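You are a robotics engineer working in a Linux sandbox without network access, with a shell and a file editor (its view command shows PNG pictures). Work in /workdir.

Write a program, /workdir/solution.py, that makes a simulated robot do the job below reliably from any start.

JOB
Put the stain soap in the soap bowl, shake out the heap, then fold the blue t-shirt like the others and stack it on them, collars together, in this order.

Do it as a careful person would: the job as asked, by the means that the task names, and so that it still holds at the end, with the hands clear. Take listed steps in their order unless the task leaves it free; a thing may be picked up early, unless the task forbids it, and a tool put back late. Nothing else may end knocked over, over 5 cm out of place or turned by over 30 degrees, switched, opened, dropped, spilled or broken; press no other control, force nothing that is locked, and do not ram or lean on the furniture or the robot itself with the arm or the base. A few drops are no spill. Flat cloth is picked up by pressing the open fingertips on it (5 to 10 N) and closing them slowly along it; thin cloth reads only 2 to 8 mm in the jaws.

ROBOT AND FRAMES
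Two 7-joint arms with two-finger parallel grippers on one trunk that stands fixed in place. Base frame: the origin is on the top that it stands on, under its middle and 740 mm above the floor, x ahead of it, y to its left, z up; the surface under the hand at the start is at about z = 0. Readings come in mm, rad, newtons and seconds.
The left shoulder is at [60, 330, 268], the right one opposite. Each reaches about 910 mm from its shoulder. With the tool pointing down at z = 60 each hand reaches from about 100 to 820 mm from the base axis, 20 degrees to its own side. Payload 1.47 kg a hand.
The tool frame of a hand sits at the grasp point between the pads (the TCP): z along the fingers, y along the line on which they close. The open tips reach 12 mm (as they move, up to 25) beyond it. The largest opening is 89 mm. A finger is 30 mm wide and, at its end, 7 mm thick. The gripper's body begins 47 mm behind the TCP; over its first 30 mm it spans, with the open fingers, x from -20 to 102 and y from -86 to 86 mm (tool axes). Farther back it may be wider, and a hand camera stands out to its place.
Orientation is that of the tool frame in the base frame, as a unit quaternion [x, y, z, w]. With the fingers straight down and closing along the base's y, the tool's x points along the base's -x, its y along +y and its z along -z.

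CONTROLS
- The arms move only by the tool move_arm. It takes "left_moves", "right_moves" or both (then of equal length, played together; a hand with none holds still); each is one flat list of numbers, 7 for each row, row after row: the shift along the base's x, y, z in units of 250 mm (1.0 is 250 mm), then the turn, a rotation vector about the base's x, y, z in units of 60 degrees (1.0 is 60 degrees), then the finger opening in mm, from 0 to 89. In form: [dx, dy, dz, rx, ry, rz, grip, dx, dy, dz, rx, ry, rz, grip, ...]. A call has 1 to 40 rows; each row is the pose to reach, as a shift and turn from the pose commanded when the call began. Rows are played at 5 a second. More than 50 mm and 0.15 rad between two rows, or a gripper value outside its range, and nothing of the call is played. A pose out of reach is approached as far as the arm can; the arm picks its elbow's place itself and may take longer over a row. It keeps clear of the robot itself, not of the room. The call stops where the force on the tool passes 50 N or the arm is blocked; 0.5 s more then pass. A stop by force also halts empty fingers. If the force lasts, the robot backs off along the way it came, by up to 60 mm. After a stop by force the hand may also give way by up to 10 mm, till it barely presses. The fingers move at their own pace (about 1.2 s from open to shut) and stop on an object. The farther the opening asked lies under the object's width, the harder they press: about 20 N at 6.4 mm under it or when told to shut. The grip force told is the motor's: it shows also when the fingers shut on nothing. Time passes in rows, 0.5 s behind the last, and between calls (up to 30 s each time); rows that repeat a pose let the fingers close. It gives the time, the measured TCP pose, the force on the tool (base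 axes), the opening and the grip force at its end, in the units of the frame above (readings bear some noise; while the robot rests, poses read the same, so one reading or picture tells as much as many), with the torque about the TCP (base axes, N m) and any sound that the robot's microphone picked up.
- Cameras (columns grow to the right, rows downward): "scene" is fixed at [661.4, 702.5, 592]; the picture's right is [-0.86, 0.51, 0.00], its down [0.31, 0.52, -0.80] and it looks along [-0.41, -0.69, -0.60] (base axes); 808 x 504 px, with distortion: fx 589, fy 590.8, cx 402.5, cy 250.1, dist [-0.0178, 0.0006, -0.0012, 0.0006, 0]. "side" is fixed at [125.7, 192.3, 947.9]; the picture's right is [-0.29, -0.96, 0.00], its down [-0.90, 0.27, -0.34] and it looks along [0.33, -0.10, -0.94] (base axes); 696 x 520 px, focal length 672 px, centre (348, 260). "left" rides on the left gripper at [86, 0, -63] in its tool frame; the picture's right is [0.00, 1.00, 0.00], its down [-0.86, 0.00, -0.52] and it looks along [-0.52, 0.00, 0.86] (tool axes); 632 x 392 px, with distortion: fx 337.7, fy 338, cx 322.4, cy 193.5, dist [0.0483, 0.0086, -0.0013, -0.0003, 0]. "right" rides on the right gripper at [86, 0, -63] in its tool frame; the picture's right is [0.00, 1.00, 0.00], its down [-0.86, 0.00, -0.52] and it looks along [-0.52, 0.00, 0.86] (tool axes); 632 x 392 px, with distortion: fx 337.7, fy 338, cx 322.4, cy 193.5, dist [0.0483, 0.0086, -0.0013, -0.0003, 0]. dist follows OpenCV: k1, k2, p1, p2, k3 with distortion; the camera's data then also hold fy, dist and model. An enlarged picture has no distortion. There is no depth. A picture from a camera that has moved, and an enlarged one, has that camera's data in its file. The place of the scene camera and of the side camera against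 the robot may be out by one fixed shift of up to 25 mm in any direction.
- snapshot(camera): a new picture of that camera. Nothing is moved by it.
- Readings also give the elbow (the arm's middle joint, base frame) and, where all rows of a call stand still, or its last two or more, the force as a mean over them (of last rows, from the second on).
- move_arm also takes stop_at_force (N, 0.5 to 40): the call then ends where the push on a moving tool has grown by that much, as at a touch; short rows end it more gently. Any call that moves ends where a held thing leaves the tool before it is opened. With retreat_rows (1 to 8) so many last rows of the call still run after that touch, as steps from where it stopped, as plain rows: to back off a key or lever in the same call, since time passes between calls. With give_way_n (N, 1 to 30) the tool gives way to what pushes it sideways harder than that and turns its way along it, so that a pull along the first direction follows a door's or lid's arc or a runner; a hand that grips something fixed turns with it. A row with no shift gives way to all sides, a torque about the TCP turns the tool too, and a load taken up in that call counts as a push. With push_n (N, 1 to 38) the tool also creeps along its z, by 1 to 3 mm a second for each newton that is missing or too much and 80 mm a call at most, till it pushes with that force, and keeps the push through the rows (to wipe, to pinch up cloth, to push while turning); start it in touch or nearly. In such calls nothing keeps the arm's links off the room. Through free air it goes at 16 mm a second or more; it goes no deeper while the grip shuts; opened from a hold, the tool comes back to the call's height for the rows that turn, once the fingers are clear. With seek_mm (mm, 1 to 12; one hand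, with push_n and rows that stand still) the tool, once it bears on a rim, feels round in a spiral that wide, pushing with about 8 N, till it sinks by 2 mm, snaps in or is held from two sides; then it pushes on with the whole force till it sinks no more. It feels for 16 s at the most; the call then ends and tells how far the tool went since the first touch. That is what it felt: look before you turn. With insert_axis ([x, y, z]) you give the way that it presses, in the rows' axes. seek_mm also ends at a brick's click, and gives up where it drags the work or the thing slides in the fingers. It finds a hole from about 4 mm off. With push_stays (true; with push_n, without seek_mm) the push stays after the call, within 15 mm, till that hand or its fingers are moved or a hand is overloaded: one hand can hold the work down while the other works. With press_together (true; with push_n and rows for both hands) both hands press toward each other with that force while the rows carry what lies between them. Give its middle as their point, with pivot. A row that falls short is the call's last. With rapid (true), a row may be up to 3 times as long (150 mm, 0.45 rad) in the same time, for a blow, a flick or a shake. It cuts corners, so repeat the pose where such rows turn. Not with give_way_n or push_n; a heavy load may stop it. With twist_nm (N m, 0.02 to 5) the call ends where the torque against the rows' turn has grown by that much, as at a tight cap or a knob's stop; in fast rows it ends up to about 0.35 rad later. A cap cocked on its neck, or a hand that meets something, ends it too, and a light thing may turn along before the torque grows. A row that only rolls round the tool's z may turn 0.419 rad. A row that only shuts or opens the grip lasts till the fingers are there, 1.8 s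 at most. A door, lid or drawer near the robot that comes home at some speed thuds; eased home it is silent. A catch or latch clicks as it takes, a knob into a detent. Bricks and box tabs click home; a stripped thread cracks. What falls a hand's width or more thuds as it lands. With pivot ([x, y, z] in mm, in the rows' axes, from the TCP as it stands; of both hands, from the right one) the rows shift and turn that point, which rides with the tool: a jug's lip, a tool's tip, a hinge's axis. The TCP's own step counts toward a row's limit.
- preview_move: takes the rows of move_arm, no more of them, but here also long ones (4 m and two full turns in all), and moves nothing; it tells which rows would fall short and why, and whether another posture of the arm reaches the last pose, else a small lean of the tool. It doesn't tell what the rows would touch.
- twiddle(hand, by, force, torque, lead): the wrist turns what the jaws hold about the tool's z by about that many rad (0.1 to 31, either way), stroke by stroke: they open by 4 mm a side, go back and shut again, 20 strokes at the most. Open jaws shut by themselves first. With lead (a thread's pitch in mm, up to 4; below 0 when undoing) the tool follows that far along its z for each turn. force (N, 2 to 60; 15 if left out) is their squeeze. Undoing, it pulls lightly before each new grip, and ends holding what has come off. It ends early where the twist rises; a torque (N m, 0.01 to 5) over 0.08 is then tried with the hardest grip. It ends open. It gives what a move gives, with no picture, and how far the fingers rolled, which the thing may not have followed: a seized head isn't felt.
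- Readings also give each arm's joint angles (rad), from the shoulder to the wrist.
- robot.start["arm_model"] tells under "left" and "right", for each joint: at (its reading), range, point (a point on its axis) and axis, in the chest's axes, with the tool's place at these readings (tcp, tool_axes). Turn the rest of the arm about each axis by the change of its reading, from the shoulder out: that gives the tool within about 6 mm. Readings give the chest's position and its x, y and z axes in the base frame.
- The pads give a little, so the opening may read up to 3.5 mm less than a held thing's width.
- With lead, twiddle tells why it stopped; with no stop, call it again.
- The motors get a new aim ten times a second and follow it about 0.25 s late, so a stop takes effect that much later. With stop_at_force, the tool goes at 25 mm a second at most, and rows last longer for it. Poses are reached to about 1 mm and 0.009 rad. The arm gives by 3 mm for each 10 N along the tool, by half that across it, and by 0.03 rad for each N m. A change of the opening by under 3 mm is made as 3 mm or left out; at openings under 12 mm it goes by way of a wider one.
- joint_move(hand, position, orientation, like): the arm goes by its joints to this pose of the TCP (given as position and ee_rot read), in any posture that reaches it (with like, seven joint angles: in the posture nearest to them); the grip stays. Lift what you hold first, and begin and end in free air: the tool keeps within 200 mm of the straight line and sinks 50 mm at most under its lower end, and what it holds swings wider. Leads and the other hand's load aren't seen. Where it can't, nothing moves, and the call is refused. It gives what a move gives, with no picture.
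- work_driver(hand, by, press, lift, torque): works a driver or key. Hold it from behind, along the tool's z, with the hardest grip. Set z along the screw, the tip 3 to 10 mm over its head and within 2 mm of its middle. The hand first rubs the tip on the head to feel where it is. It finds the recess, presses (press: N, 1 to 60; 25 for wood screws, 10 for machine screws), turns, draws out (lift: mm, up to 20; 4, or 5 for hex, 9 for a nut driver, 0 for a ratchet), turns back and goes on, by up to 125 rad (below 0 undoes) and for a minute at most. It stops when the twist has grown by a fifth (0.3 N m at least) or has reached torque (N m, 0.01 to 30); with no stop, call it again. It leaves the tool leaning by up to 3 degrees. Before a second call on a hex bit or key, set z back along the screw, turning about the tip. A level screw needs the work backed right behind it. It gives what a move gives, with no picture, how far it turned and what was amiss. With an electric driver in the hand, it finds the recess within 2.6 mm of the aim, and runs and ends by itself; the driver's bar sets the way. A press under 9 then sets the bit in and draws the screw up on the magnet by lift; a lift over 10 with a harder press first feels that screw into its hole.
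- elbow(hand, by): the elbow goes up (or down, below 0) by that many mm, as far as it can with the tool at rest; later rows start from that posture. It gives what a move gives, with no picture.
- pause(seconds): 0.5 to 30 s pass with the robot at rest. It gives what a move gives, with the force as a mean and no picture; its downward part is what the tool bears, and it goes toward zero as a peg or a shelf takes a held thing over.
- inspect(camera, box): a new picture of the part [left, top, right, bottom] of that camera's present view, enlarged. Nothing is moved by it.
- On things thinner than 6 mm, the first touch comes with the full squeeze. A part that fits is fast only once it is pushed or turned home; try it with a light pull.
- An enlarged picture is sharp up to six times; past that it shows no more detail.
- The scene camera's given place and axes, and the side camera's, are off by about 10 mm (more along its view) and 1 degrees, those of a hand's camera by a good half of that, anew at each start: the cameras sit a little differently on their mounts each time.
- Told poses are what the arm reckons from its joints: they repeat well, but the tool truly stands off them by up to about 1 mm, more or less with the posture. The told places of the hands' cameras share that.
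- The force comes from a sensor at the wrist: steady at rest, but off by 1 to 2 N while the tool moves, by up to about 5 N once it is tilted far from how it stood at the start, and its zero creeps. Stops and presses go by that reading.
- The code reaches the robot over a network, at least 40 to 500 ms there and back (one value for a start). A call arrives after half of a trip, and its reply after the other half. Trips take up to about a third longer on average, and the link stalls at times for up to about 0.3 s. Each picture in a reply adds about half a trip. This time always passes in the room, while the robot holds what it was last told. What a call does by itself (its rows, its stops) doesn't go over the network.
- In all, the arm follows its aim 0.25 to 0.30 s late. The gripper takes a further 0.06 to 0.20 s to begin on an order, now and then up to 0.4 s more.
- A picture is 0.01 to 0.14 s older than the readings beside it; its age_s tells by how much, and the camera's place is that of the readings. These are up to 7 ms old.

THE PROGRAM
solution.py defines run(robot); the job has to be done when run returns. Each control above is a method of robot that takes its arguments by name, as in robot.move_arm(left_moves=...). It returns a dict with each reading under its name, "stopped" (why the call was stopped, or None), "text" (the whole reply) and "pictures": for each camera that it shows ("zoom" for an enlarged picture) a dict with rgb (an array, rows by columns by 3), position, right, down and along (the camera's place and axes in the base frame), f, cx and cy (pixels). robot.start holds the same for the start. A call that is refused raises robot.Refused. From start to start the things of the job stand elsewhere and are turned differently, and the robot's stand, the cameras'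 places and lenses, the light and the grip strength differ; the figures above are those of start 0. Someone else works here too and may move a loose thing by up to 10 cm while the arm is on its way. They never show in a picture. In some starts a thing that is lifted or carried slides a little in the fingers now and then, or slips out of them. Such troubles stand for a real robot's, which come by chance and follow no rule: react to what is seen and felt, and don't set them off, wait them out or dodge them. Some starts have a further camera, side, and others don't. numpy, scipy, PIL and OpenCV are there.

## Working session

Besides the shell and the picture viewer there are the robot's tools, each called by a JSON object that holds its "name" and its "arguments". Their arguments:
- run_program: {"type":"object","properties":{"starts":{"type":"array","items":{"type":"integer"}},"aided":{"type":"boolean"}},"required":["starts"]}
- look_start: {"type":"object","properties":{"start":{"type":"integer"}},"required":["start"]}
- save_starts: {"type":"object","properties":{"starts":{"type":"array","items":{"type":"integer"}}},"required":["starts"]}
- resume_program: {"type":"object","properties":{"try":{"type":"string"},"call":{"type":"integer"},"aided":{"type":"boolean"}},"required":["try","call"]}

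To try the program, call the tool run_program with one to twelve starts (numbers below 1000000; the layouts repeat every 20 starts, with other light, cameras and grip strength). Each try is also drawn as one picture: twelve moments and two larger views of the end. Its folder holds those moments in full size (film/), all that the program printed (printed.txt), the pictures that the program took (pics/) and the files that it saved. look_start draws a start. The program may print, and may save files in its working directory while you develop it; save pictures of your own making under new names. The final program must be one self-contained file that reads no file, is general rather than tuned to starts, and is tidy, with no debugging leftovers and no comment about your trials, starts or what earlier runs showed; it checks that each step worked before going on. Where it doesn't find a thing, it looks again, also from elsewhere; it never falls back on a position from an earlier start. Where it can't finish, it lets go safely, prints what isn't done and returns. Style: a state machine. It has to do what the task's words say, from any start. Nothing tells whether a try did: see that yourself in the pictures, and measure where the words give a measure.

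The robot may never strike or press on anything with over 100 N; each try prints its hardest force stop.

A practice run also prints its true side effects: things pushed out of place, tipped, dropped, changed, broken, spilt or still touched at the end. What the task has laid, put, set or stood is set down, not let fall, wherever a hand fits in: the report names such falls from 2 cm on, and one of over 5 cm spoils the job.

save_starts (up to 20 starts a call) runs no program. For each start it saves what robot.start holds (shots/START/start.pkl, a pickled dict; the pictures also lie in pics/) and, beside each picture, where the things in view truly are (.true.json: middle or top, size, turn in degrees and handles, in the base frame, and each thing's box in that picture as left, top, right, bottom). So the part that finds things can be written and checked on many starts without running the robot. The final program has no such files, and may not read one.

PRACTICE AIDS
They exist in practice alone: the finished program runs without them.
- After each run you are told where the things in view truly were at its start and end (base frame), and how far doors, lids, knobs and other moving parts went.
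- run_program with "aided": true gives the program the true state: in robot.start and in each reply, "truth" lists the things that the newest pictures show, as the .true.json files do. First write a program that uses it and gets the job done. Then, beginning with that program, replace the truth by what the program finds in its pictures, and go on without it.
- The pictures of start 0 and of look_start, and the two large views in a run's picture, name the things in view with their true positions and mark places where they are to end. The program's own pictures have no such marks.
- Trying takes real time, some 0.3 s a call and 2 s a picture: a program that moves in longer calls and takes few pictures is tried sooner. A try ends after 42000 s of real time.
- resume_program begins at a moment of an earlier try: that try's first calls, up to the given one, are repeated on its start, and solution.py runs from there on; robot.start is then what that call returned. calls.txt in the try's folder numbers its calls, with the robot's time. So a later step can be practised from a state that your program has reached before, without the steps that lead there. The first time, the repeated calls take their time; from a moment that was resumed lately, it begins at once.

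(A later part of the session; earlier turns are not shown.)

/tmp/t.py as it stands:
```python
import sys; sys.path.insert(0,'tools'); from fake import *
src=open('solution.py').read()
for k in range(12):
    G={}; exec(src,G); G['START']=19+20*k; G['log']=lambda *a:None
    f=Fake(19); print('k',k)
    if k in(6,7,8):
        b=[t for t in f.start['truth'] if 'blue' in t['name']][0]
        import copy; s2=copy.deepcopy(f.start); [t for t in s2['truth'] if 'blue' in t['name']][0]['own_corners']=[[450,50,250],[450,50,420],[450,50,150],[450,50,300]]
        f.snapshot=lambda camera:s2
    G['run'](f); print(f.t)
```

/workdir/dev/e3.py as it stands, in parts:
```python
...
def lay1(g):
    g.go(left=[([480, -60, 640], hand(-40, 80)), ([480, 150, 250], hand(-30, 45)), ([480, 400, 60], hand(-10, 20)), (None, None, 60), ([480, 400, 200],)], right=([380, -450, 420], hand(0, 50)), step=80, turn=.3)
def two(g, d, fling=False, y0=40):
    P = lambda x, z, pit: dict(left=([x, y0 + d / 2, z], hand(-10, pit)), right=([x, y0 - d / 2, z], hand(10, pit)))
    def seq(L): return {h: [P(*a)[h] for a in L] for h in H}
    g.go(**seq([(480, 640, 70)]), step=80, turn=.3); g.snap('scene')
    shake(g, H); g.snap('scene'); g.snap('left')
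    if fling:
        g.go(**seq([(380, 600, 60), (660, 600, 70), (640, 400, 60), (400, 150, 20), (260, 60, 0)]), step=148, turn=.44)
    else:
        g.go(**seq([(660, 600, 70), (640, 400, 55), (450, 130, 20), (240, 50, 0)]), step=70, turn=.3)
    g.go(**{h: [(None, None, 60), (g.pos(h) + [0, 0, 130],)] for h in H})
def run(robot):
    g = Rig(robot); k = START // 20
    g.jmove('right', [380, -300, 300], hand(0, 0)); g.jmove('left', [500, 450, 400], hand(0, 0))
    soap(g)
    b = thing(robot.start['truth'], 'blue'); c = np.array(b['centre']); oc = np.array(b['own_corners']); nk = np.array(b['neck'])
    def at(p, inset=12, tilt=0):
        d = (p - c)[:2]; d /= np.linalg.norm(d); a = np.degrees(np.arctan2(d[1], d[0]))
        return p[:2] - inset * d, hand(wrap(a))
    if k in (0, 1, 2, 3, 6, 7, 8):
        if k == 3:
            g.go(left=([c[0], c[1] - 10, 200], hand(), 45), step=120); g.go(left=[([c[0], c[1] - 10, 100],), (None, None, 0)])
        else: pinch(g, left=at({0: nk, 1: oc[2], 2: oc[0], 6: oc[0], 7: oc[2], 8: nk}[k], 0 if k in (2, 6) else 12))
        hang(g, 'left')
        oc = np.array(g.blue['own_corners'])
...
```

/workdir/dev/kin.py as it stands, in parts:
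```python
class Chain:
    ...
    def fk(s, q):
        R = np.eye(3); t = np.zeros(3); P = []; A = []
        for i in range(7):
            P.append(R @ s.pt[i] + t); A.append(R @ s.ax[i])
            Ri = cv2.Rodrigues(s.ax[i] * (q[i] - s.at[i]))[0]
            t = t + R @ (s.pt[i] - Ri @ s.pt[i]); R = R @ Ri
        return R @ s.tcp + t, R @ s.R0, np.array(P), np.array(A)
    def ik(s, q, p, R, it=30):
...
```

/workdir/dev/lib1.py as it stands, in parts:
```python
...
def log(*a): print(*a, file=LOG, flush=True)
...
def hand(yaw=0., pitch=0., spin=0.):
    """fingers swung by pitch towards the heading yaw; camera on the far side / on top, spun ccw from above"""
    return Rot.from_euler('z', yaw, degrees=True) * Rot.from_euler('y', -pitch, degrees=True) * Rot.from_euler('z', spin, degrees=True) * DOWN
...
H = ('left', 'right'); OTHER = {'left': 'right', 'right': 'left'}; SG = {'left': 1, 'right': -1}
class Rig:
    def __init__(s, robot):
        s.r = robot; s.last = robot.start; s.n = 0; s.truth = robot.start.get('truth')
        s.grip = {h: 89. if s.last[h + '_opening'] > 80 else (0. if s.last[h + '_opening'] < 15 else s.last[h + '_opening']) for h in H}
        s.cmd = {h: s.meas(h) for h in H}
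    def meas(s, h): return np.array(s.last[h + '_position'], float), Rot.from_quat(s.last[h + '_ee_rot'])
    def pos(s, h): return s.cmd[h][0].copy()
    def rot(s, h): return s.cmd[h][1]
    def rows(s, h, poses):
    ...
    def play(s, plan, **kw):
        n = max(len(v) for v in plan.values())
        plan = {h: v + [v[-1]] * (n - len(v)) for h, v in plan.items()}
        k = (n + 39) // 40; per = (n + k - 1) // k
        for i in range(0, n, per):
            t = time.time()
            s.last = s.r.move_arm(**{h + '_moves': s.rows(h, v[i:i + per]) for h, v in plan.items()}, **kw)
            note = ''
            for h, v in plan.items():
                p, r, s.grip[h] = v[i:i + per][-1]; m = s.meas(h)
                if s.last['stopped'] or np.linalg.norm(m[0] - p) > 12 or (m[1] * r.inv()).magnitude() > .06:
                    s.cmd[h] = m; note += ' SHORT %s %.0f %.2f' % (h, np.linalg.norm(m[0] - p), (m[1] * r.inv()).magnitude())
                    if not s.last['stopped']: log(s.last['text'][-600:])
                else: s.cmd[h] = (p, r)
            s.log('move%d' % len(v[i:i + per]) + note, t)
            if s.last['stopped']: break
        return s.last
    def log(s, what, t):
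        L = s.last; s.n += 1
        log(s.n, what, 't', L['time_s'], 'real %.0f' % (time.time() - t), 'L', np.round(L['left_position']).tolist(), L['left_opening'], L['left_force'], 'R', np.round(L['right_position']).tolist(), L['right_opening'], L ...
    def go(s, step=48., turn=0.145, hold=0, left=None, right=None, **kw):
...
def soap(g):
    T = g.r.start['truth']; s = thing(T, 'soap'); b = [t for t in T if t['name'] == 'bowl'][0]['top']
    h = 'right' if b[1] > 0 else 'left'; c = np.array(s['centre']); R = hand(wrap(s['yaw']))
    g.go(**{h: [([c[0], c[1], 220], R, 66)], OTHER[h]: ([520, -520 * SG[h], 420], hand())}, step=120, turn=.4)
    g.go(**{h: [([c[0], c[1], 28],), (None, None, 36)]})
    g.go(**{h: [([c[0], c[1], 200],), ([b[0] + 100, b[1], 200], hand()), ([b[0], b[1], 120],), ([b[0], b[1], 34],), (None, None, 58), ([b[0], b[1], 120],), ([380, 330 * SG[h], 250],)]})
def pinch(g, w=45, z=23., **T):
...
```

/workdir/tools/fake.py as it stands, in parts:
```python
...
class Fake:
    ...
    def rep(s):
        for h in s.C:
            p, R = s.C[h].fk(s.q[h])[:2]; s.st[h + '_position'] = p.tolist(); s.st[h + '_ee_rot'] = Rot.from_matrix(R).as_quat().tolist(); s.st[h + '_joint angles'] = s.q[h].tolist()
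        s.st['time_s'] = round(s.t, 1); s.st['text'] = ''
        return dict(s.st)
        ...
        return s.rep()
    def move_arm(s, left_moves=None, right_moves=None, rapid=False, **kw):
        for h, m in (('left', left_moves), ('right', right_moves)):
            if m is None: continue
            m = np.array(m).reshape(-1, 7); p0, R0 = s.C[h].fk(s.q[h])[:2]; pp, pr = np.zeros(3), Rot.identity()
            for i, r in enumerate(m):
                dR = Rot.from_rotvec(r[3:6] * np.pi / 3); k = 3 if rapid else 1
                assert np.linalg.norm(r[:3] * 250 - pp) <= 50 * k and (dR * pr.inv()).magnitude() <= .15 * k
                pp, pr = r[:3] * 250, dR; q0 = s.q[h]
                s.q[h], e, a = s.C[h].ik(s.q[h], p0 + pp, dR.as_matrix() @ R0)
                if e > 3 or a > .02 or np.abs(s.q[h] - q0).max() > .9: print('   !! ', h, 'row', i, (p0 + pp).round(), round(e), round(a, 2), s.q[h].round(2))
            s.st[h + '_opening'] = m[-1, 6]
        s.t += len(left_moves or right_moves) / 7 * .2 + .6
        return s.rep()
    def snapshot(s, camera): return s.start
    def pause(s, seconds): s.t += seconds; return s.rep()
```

```bash
cd /workdir; for s in 19 99 179; do echo $s; cut -c1-260 runs/005_start$s/log.txt; done
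```

```text
19
1 joint t 3.5 real 11 L [409.0, 218.0, 325.0] 88.9 [-0.1, 0.0, -0.1] R [380.0, -300.0, 300.0] 88.9 [0.1, 0.0, 0.2] 
2 joint t 6.7 real 12 L [500.0, 450.0, 400.0] 88.9 [0.0, 0.2, 0.1] R [380.0, -300.0, 300.0] 88.9 [0.1, 0.1, 0.3] 
3 move4 t 8.9 real 7 L [521.0, 519.0, 420.0] 88.9 [0.0, 0.1, -0.1] R [493.0, -158.0, 220.0] 65.9 [0.1, 0.1, 0.0] 
4 move5 t 12.4 real 12 L [521.0, 519.0, 420.0] 88.9 [-0.1, 0.0, -0.3] R [493.0, -156.0, 28.0] 44.9 [-0.1, -0.2, 0.1] 
, 353.9, 552.1]
right_position: [336.8, 312.5, 199.8]
right_ee_rot: [0.997, 0.078, 0.001, 0.001]
right_force: [0.3, 0.0, -0.3]
right_torque: [-0.01, 0.02, 0.0]
right_opening: 44.9
right_grip_force: 23.6
right_joint angles: [1.087, 1.145, 0.426, 0.368, -0.389, 1.658, 1.08]
right_elbow: [174.1, -66.1, 344.9]
right hand out of reach, approached as far as the arm can: row 15 (row 15: the arm is stretched; short by 9.0 mm and 0.017 rad)
right joints allow a turn about the tool's z of: [2.094, -4.189]
chest position: [-0.1, -0.1, 267.9]
chest axes: [[1.0, 0.0, 0.0], [0.0, 1.0, 0.0], [0.0, 0.0, 1.0]]
5 move40 SHORT right 646 0.16 t 16.1 real 23 L [521.0, 519.0, 420.0] 88.9 [-0.1, 0.0, -0.1] R [337.0, 312.0, 200.0] 44.9 [0.3, 0.0, -0.3] 
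, 565.1]
left hand out of reach, approached as far as the arm can: row 3 (row 3: the arm would meet the other arm; short by 20.0 mm and 0.017 rad)
right_position: [336.7, 312.6, 200.0]
right_ee_rot: [0.997, 0.079, 0.0, 0.0]
right_force: [0.1, 0.1, -0.8]
right_torque: [-0.02, 0.02, -0.01]
right_opening: 44.9
right_grip_force: 23.3
right_joint angles: [1.086, 1.14, 0.426, 0.377, -0.386, 1.653, 1.079]
right_elbow: [175.1, -67.0, 347.0]
left joints allow a turn about the tool's z of: [3.142, -3.142]
chest position: [-0.1, -0.1, 267.9]
chest axes: [[1.0, 0.0, 0.0], [0.0, 1.0, 0.0], [0.0, 0.0, 1.0]]
6 move5 SHORT left 238 0.17 t 18.2 real 12 L [458.0, 257.0, 280.0] 45.2 [0.0, -0.2, -0.1] R [337.0, 313.0, 200.0] 44.9 [0.1, 0.1, -0.8] 
55.9, 414.0]
left hand out of reach, approached as far as the arm can: row 1 (row 1: the arm would meet the other arm; short by 23.0 mm and 0.0 rad)
right_position: [336.6, 312.6, 200.1]
right_ee_rot: [0.997, 0.079, 0.0, 0.0]
right_force: [0.1, 0.1, -0.9]
right_torque: [-0.02, 0.03, -0.01]
right_opening: 44.9
right_grip_force: 23.5
right_joint angles: [1.086, 1.141, 0.426, 0.375, -0.387, 1.655, 1.079]
right_elbow: [174.1, -67.1, 347.0]
left joints allow a turn about the tool's z of: [4.014, 0.0]
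chest position: [-0.1, -0.1, 267.9]
chest axes: [[1.0, 0.0, 0.0], [0.0, 1.0, 0.0], [0.0, 0.0, 1.0]]
7 move10 SHORT left 309 0.00 t 21.6 real 17 L [453.0, 242.0, 263.0] 45.2 [0.1, -0.1, -0.4] R [337.0, 313.0, 200.0] 44.9 [0.1, 0.1, -0.9] 
8 move15 SHORT left 538 1.60 SHORT right 565 1.74 t 23.7 real 10 L [451.0, 228.0, 286.0] 0.0 [-0.3, -0.6, 0.1] R [335.0, 161.0, 227.0] 88.9 [-0.3, -0.4, -0.3] stopped in row 4 (right hand): the force on the tool passed its limit at 77 N (the readings are from 
9 snap right real 3 {'own_corners': [[576.0, 25.0, 2.0], [504.0, -4.0, 1.0], [465.0, 113.0, 1.0], [566.0, -46.0, 3.0]], 'neck': [397.0, 56.0, 2.0], 'lies_open': 0.17, 'top_z': 128.0}
10 move7 t 26.8 real 12 L [451.0, 229.0, 284.0] 0.0 [-0.2, 0.0, 0.0] R [337.0, 160.0, 228.0] 88.9 [0.2, -0.2, 0.1] 
11 move5 t 28.5 real 6 L [452.0, 229.0, 284.0] 0.0 [-0.1, -0.2, -0.3] R [337.0, 160.0, 228.0] 88.9 [0.2, -0.2, 0.0] 
12 snap right real 2 {'own_corners': [[576.0, 25.0, 2.0], [504.0, -4.0, 1.0], [465.0, 113.0, 1.0], [566.0, -46.0, 3.0]], 'neck': [397.0, 56.0, 2.0], 'lies_open': 0.17, 'top_z': 128.0}
13 snap right real 2 {'own_corners': [[576.0, 25.0, 2.0], [504.0, -4.0, 1.0], [465.0, 113.0, 1.0], [566.0, -46.0, 3.0]], 'neck': [397.0, 56.0, 2.0], 'lies_open': 0.17, 'top_z': 128.0}
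14 move22 t 35.0 real 20 L [481.0, 401.0, 198.0] 59.7 [0.5, -0.1, -0.1] R [381.0, -451.0, 420.0] 88.9 [0.0, -1.4, -0.9] 
15 move4 t 36.5 real 6 L [420.0, 171.0, 618.0] 88.9 [0.1, 0.5, 0.0] R [402.0, -350.0, 450.0] 88.9 [-0.2, -0.7, -0.4] 
16 snap left real 2 {'own_corners': [[576.0, 25.0, 2.0], [504.0, -4.0, 1.0], [465.0, 113.0, 1.0], [566.0, -46.0, 3.0]], 'neck': [397.0, 56.0, 2.0], 'lies_open': 0.17, 'top_z': 128.0}
17 snap scene real 2 {'own_corners': [[576.0, 25.0, 2.0], [504.0, -4.0, 1.0], [465.0, 113.0, 1.0], [566.0, -46.0, 3.0]], 'neck': [397.0, 56.0, 2.0], 'lies_open': 0.17, 'top_z': 128.0}
99
1 joint t 3.5 real 11 L [349.0, 178.0, 338.0] 88.8 [0.0, 0.1, 0.1] R [380.0, -300.0, 300.0] 88.8 [-0.1, -0.1, 0.0] 
2 joint t 6.7 real 12 L [500.0, 450.0, 400.0] 88.8 [-0.1, -0.1, -0.1] R [380.0, -300.0, 300.0] 88.8 [-0.2, 0.0, -0.1] 
3 move4 t 9.0 real 10 L [520.0, 519.0, 420.0] 88.8 [-0.3, 0.0, -0.4] R [493.0, -156.0, 220.0] 66.0 [-0.2, 0.1, 0.3] 
4 move5 t 11.8 real 11 L [520.0, 520.0, 420.0] 88.8 [-0.2, -0.2, -0.3] R [493.0, -156.0, 28.0] 44.9 [0.0, 0.1, 0.0] 
9, 354.1, 551.9]
right_position: [335.6, 312.9, 199.9]
right_ee_rot: [0.997, 0.078, 0.001, 0.0]
right_force: [-0.2, 0.4, -0.5]
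right_torque: [-0.06, -0.03, 0.0]
right_opening: 44.9
right_grip_force: 23.0
right_joint angles: [1.096, 1.157, 0.417, 0.342, -0.382, 1.667, 1.077]
right_elbow: [172.0, -64.1, 342.0]
right hand out of reach, approached as far as the arm can: row 15 (row 15: the arm is stretched; short by 9.0 mm and 0.017 rad)
right joints allow a turn about the tool's z of: [1.92, -4.189]
chest position: [0.1, -0.0, 268.3]
chest axes: [[1.0, 0.0, 0.0], [0.0, 1.0, 0.0], [0.0, 0.0, 1.0]]
5 move40 SHORT right 646 0.16 t 15.8 real 23 L [520.0, 519.0, 420.0] 88.8 [-0.3, -0.1, -0.4] R [336.0, 313.0, 200.0] 44.9 [-0.2, 0.4, -0.5] 
6.9]
left hand out of reach, approached as far as the arm can: row 4 (row 4: the arm would meet the other arm; short by 37.0 mm and 0.087 rad)
right_position: [336.6, 312.4, 200.5]
right_ee_rot: [0.997, 0.078, 0.0, -0.001]
right_force: [-0.1, 0.3, -0.5]
right_torque: [-0.06, -0.02, 0.0]
right_opening: 44.9
right_grip_force: 23.0
right_joint angles: [1.094, 1.15, 0.4, 0.354, -0.363, 1.662, 1.075]
right_elbow: [173.9, -66.1, 344.0]
left joints allow a turn about the tool's z of: [3.316, 0.0]
chest position: [0.1, -0.1, 268.3]
chest axes: [[1.0, -0.0001, 0.0], [0.0001, 1.0, 0.0], [0.0, 0.0, 1.0]]
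6 move5 SHORT left 133 0.35 t 19.4 real 17 L [482.0, 215.0, 239.0] 44.9 [-0.5, -0.1, -0.4] R [337.0, 312.0, 200.0] 44.9 [-0.1, 0.3, -0.5] 
519.1, 313.0]
left hand out of reach, approached as far as the arm can: row 4 (row 4: the arm would meet the other arm; short by 28.0 mm and 0.0 rad)
right_position: [336.2, 312.7, 200.0]
right_ee_rot: [0.997, 0.078, 0.0, -0.001]
right_force: [0.0, 0.0, -0.7]
right_torque: [0.0, -0.01, 0.01]
right_opening: 44.9
right_grip_force: 22.7
right_joint angles: [1.096, 1.15, 0.391, 0.354, -0.356, 1.66, 1.073]
right_elbow: [172.9, -65.0, 344.0]
left joints allow a turn about the tool's z of: [0.0, -1.571]
chest position: [0.1, -0.0, 268.3]
chest axes: [[1.0, 0.0, 0.0], [0.0, 1.0, 0.0], [0.0, 0.0, 1.0]]
7 move8 SHORT left 94 0.01 t 22.3 real 15 L [474.0, 140.0, 108.0] 44.9 [0.0, 0.1, -0.1] R [336.0, 313.0, 200.0] 44.9 [0.0, 0.0, -0.7] 
5.9]
left hand out of reach, approached as far as the arm can: row 4 (row 4: the arm would meet the other arm; short by 7.0 mm and 0.105 rad)
right_position: [336.1, 312.8, 200.0]
right_ee_rot: [0.997, 0.078, 0.0, -0.001]
right_force: [-0.2, 0.1, -0.8]
right_torque: [-0.03, -0.03, 0.0]
right_opening: 44.9
right_grip_force: 23.4
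right_joint angles: [1.096, 1.148, 0.391, 0.358, -0.356, 1.658, 1.073]
right_elbow: [174.0, -66.0, 343.9]
left joints allow a turn about the tool's z of: [0.0, 0.0]
chest position: [0.1, -0.0, 268.3]
chest axes: [[1.0, 0.0001, 0.0], [-0.0001, 1.0, 0.0], [0.0, 0.0, 1.0]]
8 move8 SHORT left 41 0.65 t 23.9 real 8 L [463.0, 161.0, 93.0] 0.0 [0.1, 0.0, -0.2] R [336.0, 313.0, 200.0] 44.9 [-0.2, 0.1, -0.8] 
9 snap scene real 2 {'own_corners': [[576.0, 25.0, 2.0], [504.0, -4.0, 1.0], [465.0, 113.0, 1.0], [566.0, -46.0, 3.0]], 'neck': [397.0, 56.0, 2.0], 'lies_open': 0.17, 'top_z': 128.0}
position: [336.2, 312.9, 200.3]
right_ee_rot: [0.997, 0.078, 0.0, -0.001]
right_force: [-0.3, 0.1, 0.4]
right_torque: [-0.02, -0.05, 0.01]
right_opening: 45.1
right_grip_force: 0.1
right_joint angles: [1.096, 1.148, 0.391, 0.358, -0.356, 1.658, 1.073]
right_elbow: [174.0, -66.0, 343.9]
right hand out of reach, approached as far as the arm can: row 1 (row 1: the arm would meet the other arm; short by 106.0 mm and 0.227 rad)
right joints allow a turn about the tool's z of: [0.0, -0.349]
chest position: [0.1, -0.0, 268.3]
chest axes: [[1.0, 0.0, 0.0], [0.0, 1.0, 0.0], [0.0, 0.0, 1.0]]
heard: thud
10 move4 SHORT right 422 0.89 t 25.6 real 7 L [464.0, 161.0, 93.0] 0.0 [0.1, 0.0, -0.3] R [336.0, 313.0, 200.0] 45.1 [-0.3, 0.1, 0.4] 
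9, 266.1]
right_position: [336.2, 312.9, 200.2]
right_ee_rot: [0.997, 0.078, 0.0, -0.001]
right_force: [-0.3, 0.1, 0.3]
right_torque: [-0.02, -0.05, 0.0]
right_opening: 45.1
right_grip_force: 0.1
right_joint angles: [1.096, 1.148, 0.391, 0.358, -0.356, 1.658, 1.073]
right_elbow: [174.0, -66.0, 343.9]
right hand out of reach, approached as far as the arm can: row 1 (row 1: the arm would meet the other arm; short by 45.0 mm and 0.0 rad)
right joints allow a turn about the tool's z of: [0.0, -0.349]
chest position: [0.1, -0.0, 268.3]
chest axes: [[1.0, 0.0, 0.0], [0.0, 1.0, 0.0], [0.0, 0.0, 1.0]]
11 move13 SHORT right 457 0.00 t 26.5 real 5 L [464.0, 161.0, 93.0] 0.0 [-0.1, 0.0, -0.2] R [336.0, 313.0, 200.0] 45.1 [-0.3, 0.1, 0.3] 
 [0.997, 0.079, 0.0, -0.001]
right_force: [-0.3, -0.2, 0.1]
right_torque: [0.01, -0.06, 0.0]
right_opening: 0.0
right_grip_force: 22.2
right_joint angles: [1.115, 1.196, 0.4, 0.26, -0.374, 1.703, 1.059]
right_elbow: [169.1, -59.9, 329.9]
right hand out of reach, approached as far as the arm can: row 1 (row 1: the arm would meet the other arm; short by 75.0 mm and 0.14 rad)
left joints allow a turn about the tool's z of: [3.665, -0.524]
right joints allow a turn about the tool's z of: [0.175, 0.0]
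chest position: [0.1, -0.0, 268.3]
chest axes: [[1.0, 0.0, 0.0], [0.0, 1.0, 0.0], [0.0, 0.0, 1.0]]
 [0.997, 0.079, 0.0, -0.001]
right_force: [-0.3, -0.2, 0.1]
right_torque: [0.01, -0.06, 0.0]
right_opening: 0.0
right_grip_force: 22.2
right_joint angles: [1.115, 1.196, 0.4, 0.26, -0.374, 1.703, 1.059]
right_elbow: [169.1, -59.9, 329.9]
right hand out of reach, approached as far as the arm can: row 1 (row 1: the arm would meet the other arm; short by 75.0 mm and 0.14 rad)
left joints allow a turn about the tool's z of: [3.665, -0.524]
right joints allow a turn about the tool's z of: [0.175, 0.0]
chest position: [0.1, -0.0, 268.3]
chest axes: [[1.0, 0.0, 0.0], [0.0, 1.0, 0.0], [0.0, 0.0, 1.0]]
12 move9 SHORT left 532 1.21 SHORT right 690 1.22 t 27.9 real 5 L [464.0, 167.0, 120.0] 0.0 [0.0, 0.2, -0.3] R [336.0, 311.0, 200.0] 0.0 [-0.3, -0.2, 0.1] 
13 snap scene real 2 {'own_corners': [[576.0, 25.0, 2.0], [504.0, -4.0, 1.0], [465.0, 113.0, 1.0], [566.0, -46.0, 3.0]], 'neck': [397.0, 56.0, 2.0], 'lies_open': 0.17, 'top_z': 128.0}
14 move7 SHORT left 34 0.01 SHORT right 34 0.01 t 29.3 real 7 L [464.0, 168.0, 87.0] 0.0 [-0.1, 0.1, -0.5] R [337.0, 311.0, 167.0] 0.0 [-0.8, -0.5, -2.5] stopped in row 2 (left hand): the arm was blocked (forearm on something outside); the commanded pose is no
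15 snap scene real 3 {'own_corners': [[576.0, 25.0, 2.0], [504.0, -4.0, 1.0], [465.0, 113.0, 1.0], [566.0, -46.0, 3.0]], 'neck': [397.0, 56.0, 2.0], 'lies_open': 0.17, 'top_z': 128.0}
16 snap left real 3 {'own_corners': [[576.0, 25.0, 2.0], [504.0, -4.0, 1.0], [465.0, 113.0, 1.0], [566.0, -46.0, 3.0]], 'neck': [397.0, 56.0, 2.0], 'lies_open': 0.17, 'top_z': 128.0}
17 move23 SHORT left 254 0.44 SHORT right 534 0.02 t 30.6 real 7 L [464.0, 168.0, 87.0] 0.0 [0.0, 0.2, -0.1] R [338.0, 312.0, 169.0] 0.0 [-0.4, -0.1, 0.3] stopped in row 1 (left hand): the arm was blocked (forearm on something outside); the commanded pose is n
079, -0.003, -0.001]
right_force: [-0.1, -0.4, 0.0]
right_torque: [0.05, -0.02, 0.0]
right_opening: 60.0
right_grip_force: 0.0
right_joint angles: [1.084, 1.126, 0.398, 0.387, -0.354, 1.655, 1.073]
right_elbow: [175.0, -68.1, 350.1]
right hand out of reach, approached as far as the arm can: row 2 (row 2: the arm is stretched; short by 6.0 mm and 0.0 rad)
left joints allow a turn about the tool's z of: [3.665, -1.047]
right joints allow a turn about the tool's z of: [0.698, -0.175]
chest position: [0.1, -0.0, 268.3]
chest axes: [[1.0, 0.0, 0.0], [0.0, 1.0, 0.0], [0.0, 0.0, 1.0]]
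stops so far: 2
079, -0.003, -0.001]
right_force: [-0.1, -0.4, 0.0]
right_torque: [0.05, -0.02, 0.0]
right_opening: 60.0
right_grip_force: 0.0
right_joint angles: [1.084, 1.126, 0.398, 0.387, -0.354, 1.655, 1.073]
right_elbow: [175.0, -68.1, 350.1]
right hand out of reach, approached as far as the arm can: row 2 (row 2: the arm is stretched; short by 6.0 mm and 0.0 rad)
left joints allow a turn about the tool's z of: [3.665, -1.047]
right joints allow a turn about the tool's z of: [0.698, -0.175]
chest position: [0.1, -0.0, 268.3]
chest axes: [[1.0, 0.0, 0.0], [0.0, 1.0, 0.0], [0.0, 0.0, 1.0]]
stops so far: 2
18 move4 SHORT left 87 0.00 SHORT right 95 0.00 t 33.6 real 14 L [464.0, 168.0, 130.0] 59.5 [0.1, 0.3, -0.2] R [337.0, 311.0, 204.0] 60.0 [-0.1, -0.4, 0.0] 
19 move6 SHORT left 493 0.75 SHORT right 708 0.57 t 35.5 real 8 L [466.0, 175.0, 129.0] 88.3 [0.0, 0.1, -0.5] R [337.0, 311.0, 204.0] 88.8 [-0.2, 0.1, 0.2] stopped in row 1 (left hand): the arm was blocked (forearm on something outside); the commanded pose is 
20 snap left real 2 {'own_corners': [[576.0, 25.0, 2.0], [504.0, -4.0, 1.0], [465.0, 113.0, 1.0], [566.0, -46.0, 3.0]], 'neck': [397.0, 56.0, 2.0], 'lies_open': 0.17, 'top_z': 128.0}
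21 snap scene real 2 {'own_corners': [[576.0, 25.0, 2.0], [504.0, -4.0, 1.0], [465.0, 113.0, 1.0], [566.0, -46.0, 3.0]], 'neck': [397.0, 56.0, 2.0], 'lies_open': 0.17, 'top_z': 128.0}
179
1 joint t 3.6 real 11 L [399.0, 235.0, 333.0] 88.8 [-0.1, -0.1, 0.0] R [380.0, -300.0, 300.0] 88.8 [-0.2, 0.1, 0.0] 
2 joint t 7.1 real 11 L [500.0, 450.0, 400.0] 88.8 [0.2, -0.5, 0.1] R [380.0, -300.0, 300.0] 88.8 [-0.1, 0.1, 0.0] 
3 move4 t 9.7 real 7 L [519.0, 520.0, 420.0] 88.8 [0.1, -0.6, 0.2] R [493.0, -157.0, 220.0] 66.1 [-0.1, -0.2, -0.1] 
4 move5 t 13.3 real 11 L [520.0, 520.0, 420.0] 88.8 [0.2, -0.4, 0.2] R [493.0, -156.0, 28.0] 44.8 [-0.3, -0.1, 0.2] 
355.0, 551.9]
right_position: [335.9, 313.0, 200.5]
right_ee_rot: [0.997, 0.079, 0.001, -0.001]
right_force: [-0.5, 0.1, 0.1]
right_torque: [-0.01, -0.08, -0.01]
right_opening: 44.8
right_grip_force: 23.0
right_joint angles: [1.101, 1.164, 0.412, 0.326, -0.379, 1.672, 1.073]
right_elbow: [171.9, -64.0, 339.9]
right hand out of reach, approached as far as the arm can: row 15 (row 15: the arm is stretched; short by 9.0 mm and 0.017 rad)
right joints allow a turn about the tool's z of: [1.92, -4.189]
chest position: [0.1, 0.1, 268.0]
chest axes: [[1.0, 0.0, 0.0], [0.0, 1.0, 0.0], [0.0, 0.0, 1.0]]
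5 move40 SHORT right 646 0.16 t 17.4 real 25 L [519.0, 520.0, 420.0] 88.8 [0.1, -0.5, 0.2] R [336.0, 313.0, 200.0] 44.8 [-0.5, 0.1, 0.1] 
1.0]
left hand out of reach, approached as far as the arm can: row 4 (row 4: the arm would meet the other arm; short by 108.0 mm and 0.07 rad)
right_position: [336.4, 312.5, 199.9]
right_ee_rot: [0.997, 0.079, 0.0, -0.001]
right_force: [-0.2, -0.1, -0.9]
right_torque: [0.02, -0.02, 0.0]
right_opening: 44.8
right_grip_force: 23.3
right_joint angles: [1.1, 1.166, 0.412, 0.325, -0.379, 1.674, 1.072]
right_elbow: [172.0, -64.1, 339.0]
left joints allow a turn about the tool's z of: [4.014, 0.0]
chest position: [0.1, 0.1, 268.0]
chest axes: [[1.0, -0.0001, 0.0], [0.0001, 1.0, 0.0], [0.0, 0.0, 1.0]]
6 move5 SHORT left 217 0.15 t 21.0 real 19 L [453.0, 239.0, 270.0] 45.1 [0.2, -0.3, -0.1] R [336.0, 312.0, 200.0] 44.8 [-0.2, -0.1, -0.9] 
, 305.9]
left hand out of reach, approached as far as the arm can: row 1 (row 1: the arm would meet the other arm; short by 21.0 mm and 0.0 rad)
right_position: [336.5, 312.5, 199.5]
right_ee_rot: [0.997, 0.079, 0.0, -0.001]
right_force: [0.0, 0.0, -1.0]
right_torque: [0.0, 0.01, 0.0]
right_opening: 44.8
right_grip_force: 22.9
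right_joint angles: [1.1, 1.166, 0.412, 0.325, -0.379, 1.674, 1.07]
right_elbow: [172.0, -64.1, 339.0]
left joints allow a turn about the tool's z of: [4.189, -0.175]
chest position: [0.1, 0.1, 268.0]
chest axes: [[1.0, -0.0001, 0.0], [0.0001, 1.0, 0.0], [0.0, 0.0, 1.0]]
7 move10 SHORT left 292 0.00 t 23.0 real 10 L [449.0, 226.0, 254.0] 45.1 [0.1, -0.3, 0.0] R [336.0, 312.0, 200.0] 44.8 [0.0, 0.0, -1.0] 
8 move15 SHORT left 553 1.62 SHORT right 627 1.84 t 25.3 real 11 L [441.0, 206.0, 264.0] 0.0 [0.2, 1.2, -1.2] R [336.0, 225.0, 218.0] 88.8 [-0.3, 2.5, -0.6] stopped in row 3 (right hand): the force on the tool passed its limit at 77 N (the readings are from af
9 snap right real 2 {'own_corners': [[576.0, 25.0, 2.0], [504.0, -4.0, 1.0], [465.0, 113.0, 1.0], [566.0, -46.0, 3.0]], 'neck': [397.0, 56.0, 2.0], 'lies_open': 0.17, 'top_z': 128.0}
10 move7 t 28.2 real 11 L [441.0, 205.0, 266.0] 0.0 [-0.2, -1.4, -0.1] R [336.0, 228.0, 220.0] 88.8 [0.2, 1.0, 0.0] 
11 move5 t 30.1 real 9 L [441.0, 205.0, 266.0] 0.0 [-0.1, -1.0, 0.3] R [335.0, 228.0, 220.0] 88.8 [-0.1, 0.5, -0.5] 
12 snap right real 2 {'own_corners': [[576.0, 25.0, 2.0], [504.0, -4.0, 1.0], [465.0, 113.0, 1.0], [566.0, -46.0, 3.0]], 'neck': [397.0, 56.0, 2.0], 'lies_open': 0.17, 'top_z': 128.0}
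13 snap right real 3 {'own_corners': [[576.0, 25.0, 2.0], [504.0, -4.0, 1.0], [465.0, 113.0, 1.0], [566.0, -46.0, 3.0]], 'neck': [397.0, 56.0, 2.0], 'lies_open': 0.17, 'top_z': 128.0}
14 move4 SHORT right 343 1.04 t 32.5 real 5 L [435.0, 189.0, 264.0] 0.0 [0.2, 0.2, 0.1] R [346.0, 194.0, 209.0] 88.8 [0.7, 0.1, 1.1] stopped in row 2 (right hand): the force on the tool passed its limit at 68 N (the readings are from after the stop) (hand on t
15 snap right real 2 {'own_corners': [[576.0, 25.0, 2.0], [504.0, -4.0, 1.0], [465.0, 113.0, 1.0], [566.0, -46.0, 3.0]], 'neck': [397.0, 56.0, 2.0], 'lies_open': 0.17, 'top_z': 128.0}
16 move9 SHORT right 280 0.18 t 34.5 real 5 L [438.0, 179.0, 252.0] 7.6 [-0.4, -1.5, -1.9] R [368.0, 172.0, 186.0] 88.8 [0.5, 0.0, -0.2] stopped in row 4 (left hand): the force on the tool passed its limit at 63 N (the readings are from after the stop) (hand o
17 snap right real 3 {'own_corners': [[576.0, 25.0, 2.0], [504.0, -4.0, 1.0], [465.0, 113.0, 1.0], [566.0, -46.0, 3.0]], 'neck': [397.0, 56.0, 2.0], 'lies_open': 0.17, 'top_z': 128.0}
 0.74]
left_elbow: [271.9, 535.0, 310.9]
right_position: [365.6, 74.5, 285.7]
right_ee_rot: [0.937, 0.317, 0.147, -0.002]
right_force: [-0.3, 0.2, 0.0]
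right_torque: [-0.03, -0.05, -0.01]
right_opening: 0.0
right_grip_force: 17.5
right_joint angles: [0.384, -0.099, 0.585, 2.046, -0.147, 0.942, 0.393]
right_elbow: [62.9, -297.8, 563.9]
left joints allow a turn about the tool's z of: [3.665, -2.618]
right joints allow a turn about the tool's z of: [2.618, -3.491]
chest position: [0.1, 0.1, 268.0]
chest axes: [[1.0, 0.0, 0.0], [0.0, 1.0, 0.0], [0.0, 0.0, 1.0]]
stops so far: 3, the hardest at 77 N
18 move5 SHORT left 28 0.04 t 37.7 real 7 L [448.0, 125.0, 548.0] 0.0 [0.1, -0.2, -0.2] R [366.0, 74.0, 286.0] 0.0 [-0.3, 0.2, 0.0] 
19 move1 t 40.8 real 9 L [447.0, 124.0, 549.0] 88.8 [0.3, -0.5, -0.4] R [366.0, 74.0, 286.0] 0.0 [-0.3, 0.2, 0.0] 
20 move10 t 44.5 real 17 L [392.0, 350.0, 462.0] 88.8 [0.4, -0.3, -0.1] R [448.0, -66.0, 798.0] 0.0 [-0.4, 0.3, -0.1] 
21 snap left real 5 {'own_corners': [[576.0, 25.0, 2.0], [504.0, -4.0, 1.0], [465.0, 113.0, 1.0], [566.0, -46.0, 3.0]], 'neck': [397.0, 56.0, 2.0], 'lies_open': 0.17, 'top_z': 128.0}
22 move7 t 48.1 real 11 L [392.0, 350.0, 462.0] 88.8 [0.2, -0.5, 0.1] R [448.0, -68.0, 799.0] 0.0 [-0.4, 0.1, 0.0] 
23 move5 t 50.0 real 6 L [392.0, 350.0, 462.0] 88.8 [0.3, -0.4, 0.2] R [448.0, -68.0, 799.0] 0.0 [-0.4, 0.1, 0.0] 
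24 snap left real 2 {'own_corners': [[576.0, 25.0, 2.0], [504.0, -4.0, 1.0], [465.0, 113.0, 1.0], [566.0, -46.0, 3.0]], 'neck': [397.0, 56.0, 2.0], 'lies_open': 0.17, 'top_z': 128.0}
25 snap left real 3 {'own_corners': [[576.0, 25.0, 2.0], [504.0, -4.0, 1.0], [465.0, 113.0, 1.0], [566.0, -46.0, 3.0]], 'neck': [397.0, 56.0, 2.0], 'lies_open': 0.17, 'top_z': 128.0}
26 move5 SHORT left 394 1.52 t 53.2 real 9 L [414.0, 321.0, 409.0] 88.8 [0.3, -0.4, 0.1] R [448.0, -67.0, 799.0] 0.0 [-0.4, 0.1, -0.1] stopped in row 3 (left hand): the arm was blocked (forearm on something outside); the commanded pose is now the measured one
27 snap left real 4 {'own_corners': [[576.0, 25.0, 2.0], [504.0, -4.0, 1.0], [465.0, 113.0, 1.0], [566.0, -46.0, 3.0]], 'neck': [397.0, 56.0, 2.0], 'lies_open': 0.17, 'top_z': 128.0}
28 move15 SHORT left 90 0.01 t 58.4 real 24 L [548.0, 73.0, 82.0] 88.8 [0.1, -1.2, 1.1] R [448.0, -68.0, 799.0] 0.0 [-0.3, 0.0, 0.0] stopped in row 14 (left hand): the force on the tool passed its limit at 81 N (the readings are from after the stop); the comma
29 snap left real 9 {'own_corners': [[576.0, 25.0, 2.0], [504.0, -4.0, 1.0], [465.0, 113.0, 1.0], [566.0, -46.0, 3.0]], 'neck': [397.0, 56.0, 2.0], 'lies_open': 0.17, 'top_z': 128.0}
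30 move8 t 62.1 real 19 L [481.0, 206.0, 642.0] 0.0 [0.5, -0.4, 0.0] R [477.0, -122.0, 639.0] 0.0 [-0.4, 0.0, 0.0] 
31 snap scene real 3 {'own_corners': [[576.0, 25.0, 2.0], [504.0, -4.0, 1.0], [465.0, 113.0, 1.0], [566.0, -46.0, 3.0]], 'neck': [397.0, 56.0, 2.0], 'lies_open': 0.17, 'top_z': 128.0}
32 move7 t 65.7 real 16 L [481.0, 205.0, 640.0] 0.0 [0.3, -0.3, -0.1] R [477.0, -122.0, 639.0] 0.0 [-0.4, -0.2, -0.1] 
33 snap scene real 3 {'own_corners': [[576.0, 25.0, 2.0], [504.0, -4.0, 1.0], [465.0, 113.0, 1.0], [566.0, -46.0, 3.0]], 'neck': [397.0, 56.0, 2.0], 'lies_open': 0.17, 'top_z': 128.0}
34 snap left real 4 {'own_corners': [[576.0, 25.0, 2.0], [504.0, -4.0, 1.0], [465.0, 113.0, 1.0], [566.0, -46.0, 3.0]], 'neck': [397.0, 56.0, 2.0], 'lies_open': 0.17, 'top_z': 128.0}
35 move10 t 71.6 real 23 L [261.0, 204.0, 60.0] 0.0 [0.4, -0.3, 0.2] R [257.0, -122.0, 59.0] 0.0 [-0.4, -0.1, -0.2] 
36 move4 t 74.5 real 12 L [261.0, 204.0, 191.0] 59.6 [0.2, -0.3, 0.1] R [258.0, -122.0, 189.0] 59.6 [-0.1, 0.3, -0.4] 
); short by 94.0 mm and 0.105 rad)
right_position: [397.1, -347.3, 448.6]
right_ee_rot: [0.965, -0.012, 0.262, -0.019]
right_force: [-0.4, 0.2, -0.2]
right_torque: [-0.03, -0.08, -0.02]
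right_opening: 88.5
right_grip_force: 0.1
right_joint angles: [0.168, -0.852, -0.145, 2.281, -0.108, 1.175, 0.082]
right_elbow: [-122.0, -367.8, 500.1]
left joints allow a turn about the tool's z of: [0.349, -5.76]
right joints allow a turn about the tool's z of: [4.014, -4.014]
chest position: [0.1, 0.1, 268.0]
chest axes: [[1.0, 0.0, 0.0], [0.0, 1.0, 0.0], [0.0, 0.0, 1.0]]
stops so far: 5, the hardest at 81 N
37 move4 SHORT left 94 0.11 t 78.2 real 12 L [388.0, 177.0, 532.0] 88.5 [0.4, -0.5, 0.2] R [397.0, -347.0, 449.0] 88.5 [-0.4, 0.2, -0.2] 
38 snap left real 3 {'own_corners': [[576.0, 25.0, 2.0], [504.0, -4.0, 1.0], [465.0, 113.0, 1.0], [566.0, -46.0, 3.0]], 'neck': [397.0, 56.0, 2.0], 'lies_open': 0.17, 'top_z': 128.0}
39 snap scene real 3 {'own_corners': [[576.0, 25.0, 2.0], [504.0, -4.0, 1.0], [465.0, 113.0, 1.0], [566.0, -46.0, 3.0]], 'neck': [397.0, 56.0, 2.0], 'lies_open': 0.17, 'top_z': 128.0}
```

```bash
cd /workdir; python3 - <<'EOF'
s=open('dev/lib1.py').read()
s=s.replace("if not s.last['stopped']: log(s.last['text'][-600:])","if not s.last['stopped']: log([l for l in s.last['text'].split('\\n') if 'reach' in l])")
s=s.replace("            if s.last['stopped']: break\n","            if note and 'held thing' not in str(s.last['stopped']): raise Abort()\n            if s.last['stopped']: break\n")
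s=s.replace("class Rig:","class Abort(Exception): pass\nclass Rig:")
s=s.replace("L['stopped'] or '')","L['stopped'] or '', '| q', L['left_joint angles'], L['right_joint angles'])")
s=s.replace("h = 'right' if b[1] > 0 else 'left'; c","h = 'right'; b = [300, -600]; c").replace("([520, -520 * SG[h], 420], hand())","([480, 330, 330], hand())")
s=s.replace("([b[0] + 100, b[1], 200], hand()), ([b[0], b[1], 120],), ([b[0], b[1], 34],), (None, None, 58), ([b[0], b[1], 120],), ([380, 330 * SG[h], 250],)]})","([b[0], b[1], 150], hand())]}, step=100, turn=.4)\n    g.go(**{h: [([b[0], b[1], 29],), (None, None, 58), ([b[0], b[1], 170],), ([420, -380, 250],)]})")
open('dev/lib1.py','w').write(s)
s=open('dev/e3.py').read()
s=s.replace("def run(robot):\n    g = Rig(robot); k","def run(robot):\n    g = Rig(robot)\n    try: main(g, robot)\n    except Abort: print('abort')\ndef main(g, robot):\n    k").replace("[500, 450, 400]","[480, 330, 330]")
open('dev/e3.py','w').write(s)
s=open('tools/fake.py').read()
s=s[:s.index("    def move_arm")]+'''    def balls(s, h):
        t, R, P, A = s.C[h].fk(s.q[h]); out = []
        def seg(a, b, r, n): out.extend(np.r_[a + (b - a) * k, r] for k in np.linspace(0, 1, n))
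        seg(P[0] - [0, 0, 230], P[0], 60, 4); seg(P[0], P[2], 62, 6); seg(P[3], P[4], 55, 8); seg(P[4], P[6], 50, 3); seg(P[6], t - 75 * R[:, 2], 46, 3)
        seg(t - 62 * R[:, 2] - 55 * R[:, 1], t - 62 * R[:, 2] + 55 * R[:, 1], 28, 4); seg(t - 30 * R[:, 2], t + 10 * R[:, 2], 18, 3); seg(t + R @ [86, 0, -70], t + R @ [86, 0, -70], 24, 1)
        return np.array(out)
    def move_arm(s, left_moves=None, right_moves=None, rapid=False, **kw):
        M = {h: np.array(m).reshape(-1, 7) for h, m in (('left', left_moves), ('right', right_moves)) if m is not None}
        Z = {h: s.C[h].fk(s.q[h])[:2] for h in M}; prev = {h: (np.zeros(3), Rot.identity()) for h in M}
        n = len(list(M.values())[0]); s.calls = getattr(s, 'calls', 0) + 1
        for i in range(n):
            for h in M:
                r = M[h][i]; p0, R0 = Z[h]; pp, pr = prev[h]
                dR = Rot.from_rotvec(r[3:6] * np.pi / 3); k = 3 if rapid else 1
                assert np.linalg.norm(r[:3] * 250 - pp) <= 50 * k and (dR * pr.inv()).magnitude() <= .15 * k
                pp = r[:3] * 250; prev[h] = pp, dR; q0 = s.q[h]
                s.q[h], e, a = s.C[h].ik(s.q[h], p0 + pp, dR.as_matrix() @ R0)
                if e > 2 or a > .02 or np.abs(s.q[h] - q0).max() > .9: print('   !! ', s.calls, h, 'row', i, (p0 + pp).round(), round(e), round(a, 2), s.q[h].round(2))
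                s.st[h + '_opening'] = r[6]
            a, b = s.balls('left'), s.balls('right')
            D = np.linalg.norm(a[:, None, :3] - b[None, :, :3], axis=2) - a[:, None, 3] - b[None, :, 3]
            if D.min() < 25: print('   near', s.calls, i, D.min().round(), np.unravel_index(D.argmin(), D.shape))
            for h, x in (('left', a), ('right', b)):
                z = (x[4:24, 2] - x[4:24, 3])
                if z.min() < 50: print('   low', s.calls, h, i, z.min().round(), z.argmin() + 4)
        s.t += n * .2 + .6
        return s.rep()
'''+s[s.index("    def snapshot"):]
open('tools/fake.py','w').write(s)
EOF
cat dev/lib1.py dev/e3.py > solution.py; python3 /tmp/t.py 2>&1 | cut -c1-150 | head -70
```

```text
k 0
   !!  10 left row 17 [480. 400. 130.] 0 0.0 [ 0.59 -0.22 -0.82  2.65 -0.08  0.32 -0.35]
31.200000000000003
k 1
31.4
k 2
31.200000000000003
k 3
   !!  10 left row 17 [480. 400. 130.] 0 0.0 [ 0.63 -0.23 -0.87  2.65 -0.11  0.32 -0.32]
30.599999999999994
k 4
35.99999999999999
k 5
34.99999999999999
k 6
38.4
k 7
   !!  14 left row 14 [240. 320.  50.] 0 0.0 [-0.64 -1.25  1.19  3.16  1.19  1.24 -0.83]
39.4
k 8
48.60000000000001
k 9
35.99999999999999
k 10
34.8
k 11
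34.6
```

```bash
cd /workdir; sed -i 's/(\[480, 400, 60\], hand(-10, 20))/([480, 400, 60], hand(-10, 0))/; s/(240, 50, 0)\]/(240 if d < 420 else 320, 50, 0)]/; s/(260, 60, 0)\]/(260 if d < 420 else 320, 60, 0)]/; s/def two(g, d, fling=False, y0=40)/def two(g, d, fling=False, y0=20)/' dev/e3.py; cat dev/lib1.py dev/e3.py > solution.py; python3 /tmp/t.py 2>&1 | cut -c1-150 | xargs
```

```text
k 0 31.200000000000003 k 1 31.4 k 2 31.200000000000003 k 3 30.599999999999994 k 4 35.8 k 5 34.8 k 6 38.4 k 7 39.199999999999996 k 8 48.60000000000001 k 9 35.99999999999999 k 10 34.599999999999994 k 11 34.6
```

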